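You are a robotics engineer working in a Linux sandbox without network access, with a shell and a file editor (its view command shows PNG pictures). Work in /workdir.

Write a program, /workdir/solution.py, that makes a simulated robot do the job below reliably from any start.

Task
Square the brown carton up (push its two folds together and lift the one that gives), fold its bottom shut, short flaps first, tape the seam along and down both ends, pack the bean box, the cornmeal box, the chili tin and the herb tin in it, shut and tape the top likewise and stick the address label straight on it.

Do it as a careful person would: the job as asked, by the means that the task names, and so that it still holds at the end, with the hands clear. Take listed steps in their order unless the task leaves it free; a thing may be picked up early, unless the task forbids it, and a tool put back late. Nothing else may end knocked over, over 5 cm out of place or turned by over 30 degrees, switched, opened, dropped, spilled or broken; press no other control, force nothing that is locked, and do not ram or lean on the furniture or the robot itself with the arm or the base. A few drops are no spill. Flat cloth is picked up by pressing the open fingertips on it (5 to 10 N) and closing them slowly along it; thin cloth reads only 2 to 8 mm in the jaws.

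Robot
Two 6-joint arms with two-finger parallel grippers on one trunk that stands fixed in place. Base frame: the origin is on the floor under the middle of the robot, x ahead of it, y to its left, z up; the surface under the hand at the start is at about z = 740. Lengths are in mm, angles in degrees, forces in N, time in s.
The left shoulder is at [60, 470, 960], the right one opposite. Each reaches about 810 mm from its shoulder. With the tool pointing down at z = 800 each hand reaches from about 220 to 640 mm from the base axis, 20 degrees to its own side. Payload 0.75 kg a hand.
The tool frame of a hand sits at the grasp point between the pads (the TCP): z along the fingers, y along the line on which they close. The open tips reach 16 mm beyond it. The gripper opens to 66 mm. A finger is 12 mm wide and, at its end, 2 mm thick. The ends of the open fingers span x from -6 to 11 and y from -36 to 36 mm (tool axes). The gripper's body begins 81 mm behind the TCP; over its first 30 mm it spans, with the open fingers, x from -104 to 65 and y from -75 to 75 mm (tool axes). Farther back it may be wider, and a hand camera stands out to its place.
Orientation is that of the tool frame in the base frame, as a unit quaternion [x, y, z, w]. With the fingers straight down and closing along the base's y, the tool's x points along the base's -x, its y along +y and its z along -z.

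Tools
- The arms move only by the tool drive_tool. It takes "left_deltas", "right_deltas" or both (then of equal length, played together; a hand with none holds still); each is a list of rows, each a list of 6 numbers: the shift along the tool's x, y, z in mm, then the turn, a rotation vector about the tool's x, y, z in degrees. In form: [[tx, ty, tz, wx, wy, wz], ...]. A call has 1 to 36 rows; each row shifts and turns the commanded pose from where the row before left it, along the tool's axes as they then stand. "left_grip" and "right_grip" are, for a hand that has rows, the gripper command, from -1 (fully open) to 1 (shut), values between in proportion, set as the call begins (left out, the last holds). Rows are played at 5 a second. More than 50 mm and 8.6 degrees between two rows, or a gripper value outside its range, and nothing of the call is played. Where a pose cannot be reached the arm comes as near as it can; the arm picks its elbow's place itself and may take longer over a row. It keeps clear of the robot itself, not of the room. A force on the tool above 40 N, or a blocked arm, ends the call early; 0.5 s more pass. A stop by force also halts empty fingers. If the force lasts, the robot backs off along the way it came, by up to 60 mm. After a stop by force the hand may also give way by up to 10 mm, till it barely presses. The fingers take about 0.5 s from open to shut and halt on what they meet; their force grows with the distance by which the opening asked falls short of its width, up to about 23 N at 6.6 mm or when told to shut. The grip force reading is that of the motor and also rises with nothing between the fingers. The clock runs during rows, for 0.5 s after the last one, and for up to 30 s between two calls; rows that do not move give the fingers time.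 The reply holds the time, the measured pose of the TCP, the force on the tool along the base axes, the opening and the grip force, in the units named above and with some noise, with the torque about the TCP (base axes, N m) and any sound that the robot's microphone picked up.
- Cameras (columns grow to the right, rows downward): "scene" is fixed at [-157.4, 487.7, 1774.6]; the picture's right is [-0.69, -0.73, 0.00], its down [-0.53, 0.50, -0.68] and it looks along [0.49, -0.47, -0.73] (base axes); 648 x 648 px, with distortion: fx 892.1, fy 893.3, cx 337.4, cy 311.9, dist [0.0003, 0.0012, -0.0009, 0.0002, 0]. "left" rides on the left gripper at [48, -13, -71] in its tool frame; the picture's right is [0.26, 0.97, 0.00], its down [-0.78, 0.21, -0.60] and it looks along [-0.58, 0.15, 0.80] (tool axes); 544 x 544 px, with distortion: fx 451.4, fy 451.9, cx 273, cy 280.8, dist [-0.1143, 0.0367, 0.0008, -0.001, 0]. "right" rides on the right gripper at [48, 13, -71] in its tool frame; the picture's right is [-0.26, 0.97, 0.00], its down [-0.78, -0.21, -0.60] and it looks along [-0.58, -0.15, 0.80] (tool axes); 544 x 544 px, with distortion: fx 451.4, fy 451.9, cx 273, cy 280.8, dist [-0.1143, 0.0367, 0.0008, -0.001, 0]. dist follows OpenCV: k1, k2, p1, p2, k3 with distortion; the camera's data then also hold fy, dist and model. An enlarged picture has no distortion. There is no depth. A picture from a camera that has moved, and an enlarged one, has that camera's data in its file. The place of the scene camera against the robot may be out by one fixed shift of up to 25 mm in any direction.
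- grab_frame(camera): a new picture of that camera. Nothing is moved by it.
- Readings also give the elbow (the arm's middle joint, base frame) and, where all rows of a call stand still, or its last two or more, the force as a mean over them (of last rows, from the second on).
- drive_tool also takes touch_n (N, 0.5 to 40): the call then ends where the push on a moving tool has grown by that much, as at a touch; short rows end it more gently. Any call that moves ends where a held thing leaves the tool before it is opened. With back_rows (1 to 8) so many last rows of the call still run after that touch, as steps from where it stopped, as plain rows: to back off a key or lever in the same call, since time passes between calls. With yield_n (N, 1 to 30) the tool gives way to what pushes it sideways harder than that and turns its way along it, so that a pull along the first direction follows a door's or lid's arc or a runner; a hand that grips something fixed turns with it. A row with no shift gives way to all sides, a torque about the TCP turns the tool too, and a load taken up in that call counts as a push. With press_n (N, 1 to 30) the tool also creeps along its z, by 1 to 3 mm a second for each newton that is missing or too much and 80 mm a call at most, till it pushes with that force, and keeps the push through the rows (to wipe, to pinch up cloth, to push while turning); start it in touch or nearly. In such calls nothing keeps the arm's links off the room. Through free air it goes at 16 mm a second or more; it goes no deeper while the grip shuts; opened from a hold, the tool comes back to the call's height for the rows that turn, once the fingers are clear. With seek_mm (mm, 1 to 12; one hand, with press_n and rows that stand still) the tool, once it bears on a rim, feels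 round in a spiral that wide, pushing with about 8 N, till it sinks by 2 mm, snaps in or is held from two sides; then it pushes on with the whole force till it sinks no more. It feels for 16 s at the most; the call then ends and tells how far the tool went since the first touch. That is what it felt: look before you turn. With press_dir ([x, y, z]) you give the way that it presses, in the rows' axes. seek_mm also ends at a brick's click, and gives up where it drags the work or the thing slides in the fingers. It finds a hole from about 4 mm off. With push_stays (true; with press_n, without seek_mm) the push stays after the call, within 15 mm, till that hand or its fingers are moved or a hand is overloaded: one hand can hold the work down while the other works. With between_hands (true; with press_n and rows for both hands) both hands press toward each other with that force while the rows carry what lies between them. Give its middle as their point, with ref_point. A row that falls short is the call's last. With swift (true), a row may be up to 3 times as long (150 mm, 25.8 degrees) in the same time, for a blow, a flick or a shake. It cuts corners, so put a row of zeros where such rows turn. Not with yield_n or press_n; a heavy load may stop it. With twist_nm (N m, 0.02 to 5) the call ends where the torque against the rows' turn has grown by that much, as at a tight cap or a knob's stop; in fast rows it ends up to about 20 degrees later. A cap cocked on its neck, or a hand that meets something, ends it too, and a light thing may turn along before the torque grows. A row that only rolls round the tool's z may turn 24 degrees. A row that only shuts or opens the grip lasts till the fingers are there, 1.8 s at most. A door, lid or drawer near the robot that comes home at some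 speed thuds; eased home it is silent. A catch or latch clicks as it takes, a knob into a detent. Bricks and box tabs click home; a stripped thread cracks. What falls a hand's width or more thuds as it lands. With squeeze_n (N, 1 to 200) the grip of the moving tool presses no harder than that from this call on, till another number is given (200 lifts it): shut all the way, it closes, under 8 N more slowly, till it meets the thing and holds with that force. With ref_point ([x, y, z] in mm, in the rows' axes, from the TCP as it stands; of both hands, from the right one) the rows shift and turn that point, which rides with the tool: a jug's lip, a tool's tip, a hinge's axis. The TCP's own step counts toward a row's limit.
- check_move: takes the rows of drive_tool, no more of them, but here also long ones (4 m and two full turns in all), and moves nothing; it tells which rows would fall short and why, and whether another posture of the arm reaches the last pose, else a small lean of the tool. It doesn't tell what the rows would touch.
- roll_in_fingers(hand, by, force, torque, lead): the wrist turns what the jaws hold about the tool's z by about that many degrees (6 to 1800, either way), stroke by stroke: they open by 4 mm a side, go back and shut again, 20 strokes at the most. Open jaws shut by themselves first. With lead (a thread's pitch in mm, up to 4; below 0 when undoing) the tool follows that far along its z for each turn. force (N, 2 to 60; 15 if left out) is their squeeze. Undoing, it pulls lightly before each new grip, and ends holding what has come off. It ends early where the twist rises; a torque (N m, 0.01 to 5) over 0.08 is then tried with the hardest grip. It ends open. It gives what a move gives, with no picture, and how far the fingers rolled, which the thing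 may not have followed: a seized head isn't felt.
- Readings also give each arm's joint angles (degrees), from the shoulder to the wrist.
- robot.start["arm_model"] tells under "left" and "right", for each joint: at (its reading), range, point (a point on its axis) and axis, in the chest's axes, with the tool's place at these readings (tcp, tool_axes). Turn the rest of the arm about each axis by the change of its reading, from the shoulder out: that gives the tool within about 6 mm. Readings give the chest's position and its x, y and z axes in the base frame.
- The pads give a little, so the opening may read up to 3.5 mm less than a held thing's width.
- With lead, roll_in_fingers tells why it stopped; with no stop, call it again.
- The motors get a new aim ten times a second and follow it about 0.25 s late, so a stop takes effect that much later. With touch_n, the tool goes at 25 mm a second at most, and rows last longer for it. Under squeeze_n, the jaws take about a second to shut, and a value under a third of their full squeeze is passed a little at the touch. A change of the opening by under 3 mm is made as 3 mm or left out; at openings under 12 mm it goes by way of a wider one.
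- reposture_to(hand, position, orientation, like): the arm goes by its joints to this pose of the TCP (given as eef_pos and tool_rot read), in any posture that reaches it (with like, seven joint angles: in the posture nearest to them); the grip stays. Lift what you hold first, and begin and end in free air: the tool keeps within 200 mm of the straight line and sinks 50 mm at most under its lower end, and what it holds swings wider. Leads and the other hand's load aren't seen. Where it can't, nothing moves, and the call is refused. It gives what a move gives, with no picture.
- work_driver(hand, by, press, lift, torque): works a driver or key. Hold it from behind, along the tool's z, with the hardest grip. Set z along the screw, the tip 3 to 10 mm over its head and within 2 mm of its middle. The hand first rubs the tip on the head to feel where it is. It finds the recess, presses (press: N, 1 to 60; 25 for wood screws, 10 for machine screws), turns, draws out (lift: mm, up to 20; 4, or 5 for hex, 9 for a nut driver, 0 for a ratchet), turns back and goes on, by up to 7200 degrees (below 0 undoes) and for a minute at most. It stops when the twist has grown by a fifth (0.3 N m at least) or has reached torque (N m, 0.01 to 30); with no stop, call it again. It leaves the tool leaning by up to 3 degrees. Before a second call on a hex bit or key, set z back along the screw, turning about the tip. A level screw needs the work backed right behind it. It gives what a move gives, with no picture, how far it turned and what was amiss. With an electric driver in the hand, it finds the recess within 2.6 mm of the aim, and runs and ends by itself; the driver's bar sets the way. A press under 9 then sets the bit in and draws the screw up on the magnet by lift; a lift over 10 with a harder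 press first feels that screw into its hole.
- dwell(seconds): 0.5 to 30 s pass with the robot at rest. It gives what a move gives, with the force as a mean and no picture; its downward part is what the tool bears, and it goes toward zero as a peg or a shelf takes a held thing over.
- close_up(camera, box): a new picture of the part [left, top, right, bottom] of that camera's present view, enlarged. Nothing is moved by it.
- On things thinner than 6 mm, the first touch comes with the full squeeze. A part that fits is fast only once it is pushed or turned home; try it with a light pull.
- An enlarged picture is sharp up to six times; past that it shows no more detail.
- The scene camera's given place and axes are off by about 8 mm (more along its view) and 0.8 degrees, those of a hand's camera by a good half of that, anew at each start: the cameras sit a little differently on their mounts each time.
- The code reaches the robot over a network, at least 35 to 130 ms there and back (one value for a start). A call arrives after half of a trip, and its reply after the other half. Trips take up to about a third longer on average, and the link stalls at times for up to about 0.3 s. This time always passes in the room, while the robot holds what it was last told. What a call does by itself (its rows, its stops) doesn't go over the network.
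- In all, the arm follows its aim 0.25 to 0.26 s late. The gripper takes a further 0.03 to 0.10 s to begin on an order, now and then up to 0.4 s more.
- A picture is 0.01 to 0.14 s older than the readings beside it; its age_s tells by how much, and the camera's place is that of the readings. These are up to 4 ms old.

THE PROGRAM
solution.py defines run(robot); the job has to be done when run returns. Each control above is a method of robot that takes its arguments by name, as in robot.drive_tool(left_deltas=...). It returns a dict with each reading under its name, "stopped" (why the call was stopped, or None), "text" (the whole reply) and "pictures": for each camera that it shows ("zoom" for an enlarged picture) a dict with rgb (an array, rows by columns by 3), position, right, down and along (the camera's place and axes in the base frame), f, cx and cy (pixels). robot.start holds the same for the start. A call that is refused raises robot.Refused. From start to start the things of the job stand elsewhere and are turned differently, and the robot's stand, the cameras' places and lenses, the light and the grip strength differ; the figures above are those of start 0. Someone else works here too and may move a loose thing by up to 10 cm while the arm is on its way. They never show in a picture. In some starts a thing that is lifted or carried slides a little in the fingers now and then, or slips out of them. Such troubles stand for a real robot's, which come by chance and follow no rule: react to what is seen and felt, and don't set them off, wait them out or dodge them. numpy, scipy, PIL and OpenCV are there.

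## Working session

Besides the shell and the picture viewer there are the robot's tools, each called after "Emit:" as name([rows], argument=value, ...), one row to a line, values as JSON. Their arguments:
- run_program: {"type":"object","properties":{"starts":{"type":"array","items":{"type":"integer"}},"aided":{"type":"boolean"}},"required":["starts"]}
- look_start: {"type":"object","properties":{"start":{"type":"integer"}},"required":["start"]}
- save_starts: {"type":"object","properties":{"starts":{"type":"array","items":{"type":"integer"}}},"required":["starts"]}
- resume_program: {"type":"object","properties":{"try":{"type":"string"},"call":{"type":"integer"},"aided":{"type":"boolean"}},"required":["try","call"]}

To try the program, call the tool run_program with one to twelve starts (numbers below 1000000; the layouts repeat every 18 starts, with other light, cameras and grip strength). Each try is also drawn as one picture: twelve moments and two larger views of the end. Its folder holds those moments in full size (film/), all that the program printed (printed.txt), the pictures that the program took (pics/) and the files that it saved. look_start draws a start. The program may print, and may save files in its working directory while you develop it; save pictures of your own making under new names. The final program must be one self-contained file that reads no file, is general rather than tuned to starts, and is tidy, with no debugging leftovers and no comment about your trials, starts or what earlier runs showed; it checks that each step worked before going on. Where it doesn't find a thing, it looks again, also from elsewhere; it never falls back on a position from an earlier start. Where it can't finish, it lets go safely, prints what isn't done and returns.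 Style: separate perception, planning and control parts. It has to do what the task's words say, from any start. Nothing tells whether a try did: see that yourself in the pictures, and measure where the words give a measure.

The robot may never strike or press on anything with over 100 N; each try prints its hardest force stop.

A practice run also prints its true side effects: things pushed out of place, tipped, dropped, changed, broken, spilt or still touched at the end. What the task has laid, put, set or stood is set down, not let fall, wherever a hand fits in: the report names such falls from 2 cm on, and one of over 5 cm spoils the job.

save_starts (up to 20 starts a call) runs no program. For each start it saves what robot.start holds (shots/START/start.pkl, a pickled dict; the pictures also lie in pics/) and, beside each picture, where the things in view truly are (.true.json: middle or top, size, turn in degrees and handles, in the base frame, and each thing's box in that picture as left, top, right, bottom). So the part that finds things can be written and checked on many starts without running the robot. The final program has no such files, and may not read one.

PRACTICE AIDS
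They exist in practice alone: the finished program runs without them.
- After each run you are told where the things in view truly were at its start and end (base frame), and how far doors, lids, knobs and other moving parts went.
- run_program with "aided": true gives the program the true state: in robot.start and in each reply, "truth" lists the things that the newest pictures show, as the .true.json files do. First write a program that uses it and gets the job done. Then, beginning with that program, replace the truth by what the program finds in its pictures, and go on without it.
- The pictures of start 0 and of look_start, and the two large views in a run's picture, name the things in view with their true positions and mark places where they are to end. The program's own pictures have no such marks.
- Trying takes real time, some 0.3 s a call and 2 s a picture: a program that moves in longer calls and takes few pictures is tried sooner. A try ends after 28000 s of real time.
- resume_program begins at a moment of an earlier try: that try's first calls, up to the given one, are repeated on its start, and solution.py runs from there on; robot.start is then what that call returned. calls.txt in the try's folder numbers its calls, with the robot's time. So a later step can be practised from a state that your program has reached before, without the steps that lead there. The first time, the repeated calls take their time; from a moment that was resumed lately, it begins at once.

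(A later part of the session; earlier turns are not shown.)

```bash
cd /workdir; ls; cat build; wc -l parts/*.py; cat solution.py; cat dev/exp.py
```

```text
build
dev
last
parts
pics
py
runs
shots
solution.py
start0
sum
#!/bin/bash
cd /workdir; first=1; for f in parts/*.py; do [ $first = 1 ] || printf '\n\n'; first=0; cat $f; done > dev/sol.py
    19 parts/00_head.py
   135 parts/10_geometry.py
   111 parts/20_arm.py
   157 parts/30_things.py
   190 parts/40_views.py
   196 parts/45_finding.py
    80 parts/50_routes.py
   194 parts/55_moves.py
   143 parts/57_choices.py
   203 parts/60_control.py
   221 parts/65_skills.py
   632 parts/70_job.py
    20 parts/80_run.py
  2301 total
import sys, shutil, traceback
sys.path.insert(0,'/workdir/dev')
def run(robot):
    shutil.copy('/workdir/dev/exp.py','exp_used.txt'); shutil.copy('/workdir/dev/sol.py','sol_used.txt')
    import exp
    try: exp.run(robot)
    except Exception: exp.log(traceback.format_exc()[-900:])
from stage import *
def run(robot): whole(robot,tape=False)
```

```bash
cd /workdir; cat dev/stage.py; cat parts/80_run.py; cat parts/00_head.py; cat sum
```

```text
"""runs stages of the Job with checkpoints; resumes by matching robot.start"""
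from h import *
import glob,re
_fit=sol.fit_outline
def _logged(*a,**k):
    r=_fit(*a,**k); log('   fit',r[0],'+-',r[1],round(r[2],2)); return r
sol.fit_outline=_logged
def checkpoint(P,J,name):
    H=J.hands; r,rep=H.robot,H.reply; H.robot=None; H.reply={a:b for a,b in rep.items() if a not in('pictures','text')}
    with open(f'ck_{P.calls:04d}_{name}.pkl','wb') as f: pickle.dump((H.reply['time'],H.reply['left_joint angles']+H.reply['right_joint angles']),f); pickle.dump((P.calls,name,J.__dict__,P.truth),f)
    H.robot,H.reply=r,rep; log(f'== CK {P.calls} before {name} t={rep["time"]}')
def begin(robot):
    s=os.getcwd().split('_start')[-1]; st=robot.start
    P=Proxy(robot); J=Job(P); name=None
    if st['time']>0:
        best=None
        for f in sorted(glob.glob(f'/workdir/runs/*_start{s}/ck_*.pkl')):
            with open(f,'rb') as fh: t,q=pickle.load(fh)
            e=abs(t-st['time'])+np.abs(vec(*q)-(st['left_joint angles']+st['right_joint angles'])).sum()
            if best is None or e<=best[0]: best=e,f
        with open(best[1],'rb') as fh: pickle.load(fh); P.calls,name,d,P.truth=pickle.load(fh)
        J.__dict__.update(d); J.hands.robot=P; J.hands.reply=st; log('resumed',best)
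    P.hands=J.hands; P.scene=None
    f=f'/workdir/runs/scene_{s}.pkl'
    if 'scene' in (st.get('pictures') or {}) and st['time']==0: pickle.dump({a:b for a,b in st['pictures']['scene'].items()},open(f,'wb'))
    if os.path.exists(f): P.scene=dv.View(pickle.load(open(f,'rb')))
    return P,J,name
def report(P,J):
    K=J.scene.carton; f=J.scene.spots.get('flat carton')
    P.peek((K.pose.p-Z*40) if K else f.p-Y*60 if f else vec(400,-100,740),330); P.carton()
    if K: log('   est',K.pose.p,'yaw',round(K.pose.yaw,1),'corner',round(K.corner,1),K.upper)
    elif f: log('   est',f.p,round(f.yaw-90,1))
def stages(robot,names,until=None,loud=(),tape=None,init=None):
    P,J,first=begin(robot)
    if tape is not None:
        import tp; tp.watch(P,J,tape)
    if init: init(P,J)
    names=names[names.index(first) if first else 0:]
    for n in names:
        if n!=first and n!='survey': P.quiet=True; J.hands.call('dwell',seconds=0.5); checkpoint(P,J,n)
        if n==until: break
        P.quiet=n not in loud
        try: getattr(J,n)() if isinstance(n,str) else n(P,J)
        except Trouble as e: log('TROUBLE',n,e,[f'{f.name}:{f.lineno}' for f in traceback.extract_tb(e.__traceback__)[1:]]); report(P,J); break
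        report(P,J)
    else: P.quiet=True; J.hands.call('dwell',seconds=0.5); checkpoint(P,J,'end')
    return P,J

def whole(robot,until=None,loud=(),tape=False,init=None,start=None):
    """all STEPS, checkpoints named by number"""
    P,J,first=begin(robot); t0=time.time()
    if tape is not None:
        import tp; tp.watch(P,J,tape)
    if init: init(P,J)
    k0=int(first[:2]) if first else 0
    if start is not None: k0=start
    for k,(what,n) in list(enumerate(STEPS))[k0:]:
        if k!=k0: P.quiet=True; J.hands.call('dwell',seconds=0.5); checkpoint(P,J,f'{k:02d}{n}')
        if k==until: break
        P.quiet=n not in loud; P.step=k
        try: J.attempt(getattr(J,n)) if hasattr(J,'attempt') else getattr(J,n)()
        except Trouble as e:
            log('TROUBLE',n,e,[f'{f.name}:{f.lineno}' for f in traceback.extract_tb(e.__traceback__)[1:]]); report(P,J)
            if hasattr(J,'give_up'): J.give_up()
            break
        report(P,J)
    else: log('ALL DONE',J.hands.reply['time'])
    log('real time',round(time.time()-t0),'cpu',round(time.process_time()))
    return P,J
# Each step of the job: what it does, and the method of Job that does it.
STEPS = [("finding the things", "survey"), ("making room", "make_room"), ("squaring the carton", "square"),
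         ("standing it bottom up", "stand"),
         ("folding the bottom's short flaps", "fold_shorts"), ("folding the bottom's long flaps", "fold_longs"),
         ("taping the bottom", "tape"), ("turning the carton over", "flip"), ("spreading the top flaps", "spread"),
         ("packing", "pack_all"), ("folding the top's short flaps", "fold_shorts"),
         ("raising the top's long flaps", "unspread"), ("folding the top's long flaps", "fold_longs"),
         ("taping the top", "tape"), ("sticking the label on", "label"), ("clearing the hands", "finish")]


def run(robot):
    job = Job(robot)
    for number, (_, method) in enumerate(STEPS):
        try:
            job.attempt(getattr(job, method))
        except Exception as trouble:
            job.give_up()
            print(f"Stopped: {trouble}. Not done: {', '.join(what for what, _ in STEPS[number:])}.")
            return
    print("The carton is packed, taped and labelled.")
"""Squares a carton up, tapes its bottom, packs it, tapes its top and labels it.

The file has five parts: geometry, models (of the arms and of the things), perception, planning and control; the
job that uses them comes last. Lengths are in mm, angles in degrees and forces in N, all in the base frame.
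"""
import contextlib
import itertools
from collections import namedtuple

import cv2
import numpy as np
from scipy import ndimage, sparse
from scipy.sparse.csgraph import dijkstra
from scipy.spatial import cKDTree
from scipy.spatial.transform import Rotation


class Trouble(Exception):
    """A step did not go as planned."""
#!/bin/bash
# sum RUN [pattern]: short summary of each start of a run
for d in /workdir/runs/$1_start*; do echo "--- ${d##*_start}: $(grep '^== CK' $d/log.txt | tail -1)"; grep -E "TROUBLE|RETRY|STOP|OOR|ALL DONE|Error|real time${2:+|$2}" $d/log.txt | cut -c1-${W:-200} | tail -${N:-12}; done
```

```bash
cd /workdir; cat parts/70_job.py | head -330
```

```text
# ======================================================================================================================
# The job
# ======================================================================================================================

# From where the standing carton is looked at, in this order: hand, azimuth, tilt and distance.
VIEWPOINTS = [("left", -60, 55, 400), ("right", 150, 12, 350), ("right", 75, 66, 380), ("left", -80, 30, 380),
              ("right", 40, 45, 420), ("left", -35, 45, 420)]
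# From where the tape on each face is looked at, and by how much it differs from the card at the least.
TAPE_VIEWPOINTS = {TOP: [("right", 150, 12, 350), ("right", 100, 42, 300), ("left", -80, 42, 300), ("right", 60, 20, 300)],
                   FAR: [("right", 135, 45, 280), ("right", 170, 25, 280)],
                   NEAR: [("right", 45, 45, 280), ("left", -45, 45, 300)]}
TAPE_CONTRAST = 0.12
# The walls warm the light inside the carton by about this much.
INSIDE_CAST = vec(0.22, 0)


class Job(Worker):
    """The steps of the job, each of which checks its own outcome."""

    RETRIES = 5

    def __init__(self, robot):
        super().__init__(robot)
        self.sites = self.lying = self.holding = self.gun_home = None
        self.hook_rise, self.squeeze_torque, self.label_laid = -0.7, 7.6, False

    def attempt(self, step):
        """Does a step; after trouble it frees the hands, looks at the carton again and does what is left of the step."""
        for retry in range(self.RETRIES + 1):
            try:
                if retry:
                    self.recover()
                return step()
            except Trouble:
                if retry == self.RETRIES:
                    raise

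    def free_hands(self):
        """Draws both hands back from the work and puts down what they carry. A peeled label has no place but the carton."""
        for hand in ("right", "left"):
            if self.arms[hand].load is None and 0.5 < self.hands.opening(hand) < 8:
                self.hands.grip(hand, 30)
            if hand == "left":
                self.let_up()
            self.back_off(hand)
        for hand, arm in self.arms.items():
            if arm.load is not None and arm.load.name != "label":
                self.check_hold(hand)
                if arm.load.name in GOODS:
                    self.set_down(hand, self.scene.spots[arm.load.name])
                else:
                    self.put_gun_back()

    def recover(self):
        self.free_hands()
        if self.scene.carton is not None and self.scene.carton.pose.z[2] > 0.5:
            self.sight_carton([hand for hand in HANDS if self.arms[hand].load is None])

    def give_up(self):
        """Leaves the work with the hands empty and clear, as far as they can be got so."""
        for act in (self.free_hands, self.free_hands, self.finish):
            with contextlib.suppress(Trouble):
                act()

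    def seek(self, name):
        self.let_up()
        return super().seek(name)

    def stands_in(self, name, room):
        return gap_between(blocks_of(GOODS[name], self.scene.spots[name]), room) < -8

    def make_room(self):
        """Chooses where to work, and moves the goods that stand there, or that could not be fetched once the carton does."""
        spots = self.scene.spots
        self.sites = choose_sites(self.spaces([*GOODS, "flat carton", "table"]), spots["flat carton"])
        room = working_room(self.sites, spots["flat carton"])
        carton = Carton.standing(upright_spot(self.sites.station), 90, (0, -28, 0, -28), True).blocks()

        def later(name):
            return self.spaces([name, "flat carton"], carton)["left"]

        for _ in range(2 * len(GOODS)):
            hindering = [name for name in GOODS if self.stands_in(name, room)]
            remote = [name for name in GOODS if best_grasp(later(name), spots[name], goods_grasps(name))[0] < 6]
            if not any(self.bring(name, later(name), goods_grasps(name, (0, 12, -12)), room) for name in hindering + remote):
                break
        if hindering:
            raise Trouble("the goods could not be put aside")

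    def sight_flat(self):
        last = self.scene.spots["flat carton"]
        self.park("left")
        view = self.look("right", last @ vec(0, -HALF_WIDTH, 0), 30, 12, 420)
        spot = find([view], FLAT, last, 130, 45) or self.seek("flat carton")
        (x, y, yaw), _, _ = fit_outline([view], "brown", lambda v: Carton.lying(level(v[0], v[1], TABLE, v[2]), 2).solids(),
                                        (*spot.p[:2], spot.yaw), (8, 8, 3), (9, 6, 4, 3))
        self.scene.spots["flat carton"] = level(x, y, TABLE, yaw)
        return self.scene.spots["flat carton"]

    def place_flat(self):
        """Drags the flat carton, one end at a time, to where both hands reach its folds; gives its spot."""
        goal = self.sites.flat
        for _ in range(8):
            spot = self.sight_flat()
            misses = {along: norm(goal @ (Y * along) - spot @ (Y * along)) for along in (70, -220)}
            if max(misses.values()) < 14:
                return spot
            along = 70 if misses[70] > 14 else -220
            space = self.space("right", ["flat carton", "table"], 0)
            ways = [[flat_drag(spot.blend(goal, share), along, turn) for share in (0, 0.5, 1)] for turn in range(0, 360, 30)]
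            way = max(ways, key=lambda poses: space.rate(poses) - abs(self.arms["right"].chain.solve(poses[0])[5]) / 50)
            self.travel("right", way[0].moved(Z * 40), 0)
            self.hands.move({"right": way[0].moved(Z * 3)}, step=12)
            self.hands.move({"right": way[:1] * 5 + way[1:]}, step=10, press_n=6)
            self.hands.withdraw("right", Z * 50)
        raise Trouble("the flat carton could not be drawn into place")

    def sight_tube(self, spot):
        """Finds the lying carton, however far it is open; gives its spot and its corner's angle."""
        def build(values):
            return Carton.lying(level(*values[:2], TABLE, values[2]), values[3])

        starts = [(spot.p[0], spot.p[1] + shift, spot.yaw, corner) for corner in range(2, 136, 22) for shift in (-50, 0, 50, 100)]
        views, middle = [], spot @ vec(-30, 0, 75)
        for round_ in range(2):
            views += [self.look("right", middle, 40 + 40 * round_, 35, 400), self.look("left", middle, -55 - 25 * round_, 45, 420)]
            values = find_carton(views, build, starts, (16, 16, 5, 10))
            if values is not None:
                self.scene.spots.pop("flat carton", None)
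                self.scene.carton, self.lying = build(values), level(*values[:2], TABLE, values[2])
                return self.lying, max(values[3], 2)
        raise Trouble("the carton is not to be made out")

    def lift_fold(self, spot, corner):
        """Pushes the folds together and lifts the right one.

        That takes a hook at just the fold's height: lower, the carton comes up flat; higher, the hook slips over it.
        """
        hands, rise = self.hands, self.hook_rise
        outward = {hand: spot.y * SIDE[hand] for hand in HANDS}
        starts = {"left": fold_stop(spot, corner).moved(outward["left"] * 8),
                  "right": fold_hook(spot, corner).moved(outward["right"] * 8 + Z * rise)}

        def squeeze(stages):
            hands.move({"left": [pressing(fold_stop(spot, angle), force * outward["right"] - 3 * Z) for angle, force in stages],
                        "right": [pressing(fold_hook(spot, angle).moved(Z * rise * (angle < 20)), force * outward["left"])
                                  for angle, force in stages]}, step=7)

        for hand, opening in (("right", FULL_OPENING), ("left", 0)):
            self.travel(hand, starts[hand].ahead(-50), opening)
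        hands.move({hand: starts[hand].moved(Z * 6) for hand in HANDS}, step=12)
        hands.move({"left": pressing(starts["left"], -3 * Z), "right": starts["right"]}, step=4)
        hands.settle("right")
        most = squeeze_limit(spot, self.squeeze_torque)
        stages = (2.1, 12), (4, 0.9 * most), (10, most), (20, 16), (32, 9), (45, 5)
        squeeze([(corner, 3)] + [stage for stage in stages if stage[0] > corner])
        view = self.snap("right")
        if max((corner, 45), key=lambda angle: likeness([view], "brown", Carton.lying(spot, angle).solids())) < 45:
            span = norm(hands.pose("left") @ FINGERTIP - hands.pose("right") @ (FINGERTIP - Y * FULL_OPENING / 2))
            if span > 2 * (HALF_LENGTH + HALF_WIDTH) - 10:
                self.hook_rise, self.squeeze_torque = rise + 2, 8.8
                squeeze([(20, 3), (corner, 0)])
            else:
                self.hook_rise = rise - 2.5
            hands.move({hand: self.hands.pose(hand).moved(outward[hand] * 10).ahead(-50) for hand in HANDS})
            raise Trouble("the fold did not give")

    def bend_over(self, spot, corner):
        """Opens the carton on, and bends it so far past square that it springs back to square; gives its spot."""
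        hands, tube = self.hands, spot.moved(spot.y * ((self.sites.tube.p - spot.p) @ spot.y))
        stages = [(spot.blend(tube, share), corner + (90 - corner) * share) for share in np.linspace(0.1, 1, 10)]
        hands.move({"left": [pressing(fold_stop(*stage).moved(Z * 3), -4 * spot.y) for stage in stages],
                    "right": [pressing(fold_hook(*stage), 4 * spot.y) for stage in stages]}, step=12)
        hands.move({"right": pressing(top_drag(tube, 90), 4 * spot.y - 18 * Z)}, step=5, turn=3)
        away = fold_stop(tube, 90).ahead(-30)
        hands.move({"left": [away, away.moved(tube.y * 110 + Z * 130)]})
        hands.move({"right": [pressing(top_drag(tube, angle), np.interp(angle, (100, 135), (-18, -7)) * Z + 3 * spot.y)
                              for angle in np.linspace(94, 135, 10)]}, step=8)
        hands.call("dwell", seconds=8)
        hands.move({"right": [pressing(top_drag(tube, angle), -4 * Z) for angle in np.linspace(130, 105, 6)]
                    + [top_drag(tube, 100).moved(Z * 50)]}, step=12)
        return tube

    def square(self):
        spot, corner = (None, 2) if self.lying is None else self.sight_tube(self.lying)
        if corner < 6:
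            self.scene.spots.setdefault("flat carton", spot)
            self.scene.carton = None
            spot = self.lying = self.place_flat()
        if corner < 80:
            self.lift_fold(spot, corner)
            self.lying = self.bend_over(spot, max(corner, 45))
            self.scene.carton = Carton.lying(self.lying, 90)
            if self.sight_tube(self.lying)[1] < 80:
                raise Trouble("the carton would not stay square")

    def stand(self):
        """Takes the tube by a short flap and stands it on the station, bottom up."""
        hands, tube = self.hands, self.scene.carton
        if tube.pose.z[2] < 0.5:
            goal, pinch = Carton.standing(self.sites.station, tube.corner, (0, 0, 0, 0), False), flap_pinch(tube)
            self.park("left")
            self.travel("right", (tube.pose @ pinch).ahead(-40), 40)
            hands.move({"right": tube.pose @ pinch}, step=12)
            if not 0.5 < hands.grip("right", 0, squeeze_n=200) < 7:
                hands.move({"right": (tube.pose @ pinch).ahead(-40)}, opening={"right": 40})
                self.sight_tube(self.lying)
                raise Trouble("the flap is not in the hand")
            hands.move({"right": [frame @ pinch for frame in turning_up(tube, goal)]}, step=20)
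            self.scene.carton = goal
            hands.move({"right": goal.pose @ pinch}, step=6)
            hands.grip("right", 30)
            hands.move({"right": (goal.pose @ pinch).ahead(-50)}, step=15)
        self.sight_carton()

    def sight_carton(self, hands=HANDS):
        """Finds the standing carton again: where it is, how square it is and how its upper flaps stand."""
        known = self.scene.carton

        def build(values):
            return Carton(level(*values[:2], known.pose.p[2], values[2]), values[3], values[4:], known.lower)

        place = vec(*known.pose.p[:2], known.pose.yaw, known.corner)
        starts = [np.r_[place, known.upper]]
        starts += [np.r_[place, known.with_flaps({side: angle}).upper] for side in range(4) for angle in (0, 45)]
        starts += [np.r_[place, known.with_flaps({LEFT: 53, RIGHT: 53}).upper]]
        views = []
        for hand, *viewpoint in (entry for entry in VIEWPOINTS if entry[0] in hands):
            views.append(self.look(hand, known.pose.p - Z * 25, *viewpoint))
            if len(views) == 3:
                starts += [starts[0] + np.r_[x, y, np.zeros(6)] for x in (-60, 0, 60) for y in (-60, 0, 60)]
            values = find_carton(views, build, starts, (12, 12, 4, 3, 12, 12, 12, 12)) if len(views) > 1 else None
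            if values is not None:
                self.scene.carton = build(values)
                return self.scene.carton
        raise Trouble("the carton is not to be made out")

    def fold_short(self, side):
        """Bends a short flap so far in that it stays nearly shut."""
        hands, carton = self.hands, self.scene.carton
        farthest = 131 if carton.lower.any() else 138

        def pull(angle, depth):
            return flap_pull(carton, side, angle, 1, 1 if side == FAR else -1, depth, 46 if side == FAR else 42)

        first = max(carton.upper[side] - 4, -10)
        self.travel("right", pull(first, -35), 0)
        hands.move({"right": [pull(angle, np.interp(angle, (first, first + 3, 30, 60), (0, 8, 6, 2)))
                              for angle in np.r_[first, np.linspace(first + 3, farthest, 24)]]}, step=10)
        hands.call("dwell", seconds=6)
        hands.move({"right": [pull(122, 0), pull(108, 0), pull(108, -130)]})
        self.scene.carton = carton.with_flaps({side: 78})

    def fold_shorts(self):
        for side in (FAR, NEAR):
            if self.scene.carton.upper[side] < 65:
                self.park("left")
                self.fold_short(side)
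                if self.sight_carton().upper[side] < 65:
                    raise Trouble("a short flap did not stay in")

    def fold_longs(self):
        """Folds the long flaps over the short ones, which the right hand holds down till the first one covers them.

        Ends with the left hand holding both shut.
        """
        hands, carton = self.hands, self.scene.carton

        def push(side, first, last, depth):
            return [flap_push(carton, side, angle, depth) for angle in np.linspace(first, last, int(abs(last - first) / 5) + 2)]

        covered = max(carton.upper[[LEFT, RIGHT]]) > 28
        if covered:
            carton = self.scene.carton = carton.with_flaps({side: min(carton.upper[side], 40) for side in (LEFT, RIGHT)})
        else:
            self.travel("right", short_flap_hold(carton, 110), FULL_OPENING)
        self.travel("left", flap_push(carton, LEFT, carton.upper[LEFT], -25), 0)
        if not covered:
            hands.move({"right": short_flap_hold(carton, 35)})
            hands.move({"right": short_flap_hold(carton, -6)}, step=6)
            hands.move({"left": push(LEFT, carton.upper[LEFT], 35, 6)}, step=8, hold=1)
            hands.move({"right": [short_flap_hold(carton, 40), short_flap_hold(carton, 110),
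                                  short_flap_hold(carton, 120).moved(-carton.pose.y * 100)]})
        hands.move({"left": push(LEFT, carton.upper[LEFT] if covered else 35, 88, 3)}, step=10, hold=8)
        keep = [flap_keep(carton, angle, np.interp(angle, (50, 90), (0, 8))) for angle in range(27, 91, 7)]
        hands.move({"left": push(LEFT, 80, 32, -7) + [keep[0].pose.moved(Z * 30)] + keep}, step=12)
        self.scene.carton = carton.with_flaps({LEFT: 85})
        self.travel("right", flap_push(carton, RIGHT, carton.upper[RIGHT], -25), 0)
        hands.move({"right": push(RIGHT, carton.upper[RIGHT], 50, 6) + push(RIGHT, 55, 85, 3) + [seam_hold(carton, -1)]}, step=8)
        hands.call("dwell", seconds=3)
        hands.move({"left": [keep[-1].pose.moved(carton.pose.y * y + Z * z) for y, z in ((5, 30), (50, 110))]}, step=15)
        self.scene.carton = carton.with_flaps({LEFT: 88, RIGHT: 85, FAR: 88, NEAR: 88})
        self.hold_down(self.sight_carton(["left"]), -55)
        hands.move({"right": [seam_hold(carton, 35), seam_hold(carton, 70).moved(-carton.pose.y * 70)]})
        self.scene.carton = self.scene.carton.with_flaps(dict.fromkeys(range(4), 90))
        if min(self.sight_carton(["right"]).upper[[LEFT, RIGHT]]) < 70:
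            raise Trouble("a long flap did not stay shut")

    def hold_down(self, carton, along):
        """The left hand presses both long flaps shut, and the carton onto the table."""
        if self.holding != along:
            self.let_up()
            self.travel("left", straddle(carton, along, 75).moved(carton.pose.y * 6), FULL_OPENING)
            self.holding = along
            self.hands.move({"left": [straddle(carton, along, 8), pressing(straddle(carton, along, 0), -22 * Z)]}, step=10)

    def let_up(self):
        if self.holding is not None:
            carton, along, self.holding = self.scene.carton, self.holding, None
            self.hands.move({"left": [straddle(carton, along, 30), straddle(carton, along, 75).moved(carton.pose.y * 150)]})

    def take_gun(self):
        hands, arm, spot = self.hands, self.arms["right"], self.scene.spots["tape gun"]
        spot = self.verify(self.look("right", spot @ vec(-160, 40, 40), spot.yaw, 20, 340), "tape gun")
        self.gun_home = self.gun_home or spot
        pose = handy_gun_spot(arm.chain, spot).moved(Z * GUN_HEIGHT) @ GUN_GRASP
        self.travel("right", pose.ahead(-90), 48)
        hands.settle("right")
        hands.move({"right": pose}, step=15)
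        balls = np.vstack([block.balls() for block in blocks_of(GUN, GUN_HELD.inv() @ Pose(-Z * GUN_HEIGHT))])
        self.grasp("right", Load("tape gun", GUN_HELD, balls, GUN_WEIGHT, GUN_HELD.inv() @ GUN_CENTRE), 7, 200)
        hands.move({"right": pose.moved(Z * 120)}, step=15, hold=4)
        self.check_hold("right")

    def put_gun_back(self):
        hands, arm = self.hands, self.arms["right"]
        spot = handy_gun_spot(arm.chain, self.gun_home)
        pose = spot.moved(Z * GUN_HEIGHT) @ GUN_HELD
        if arm.q[4] < 0:
            self.turn_wrist(gun_at(self.scene.carton, TOP, -HALF_LENGTH - CARD - ROLLER, 120).pose)
```

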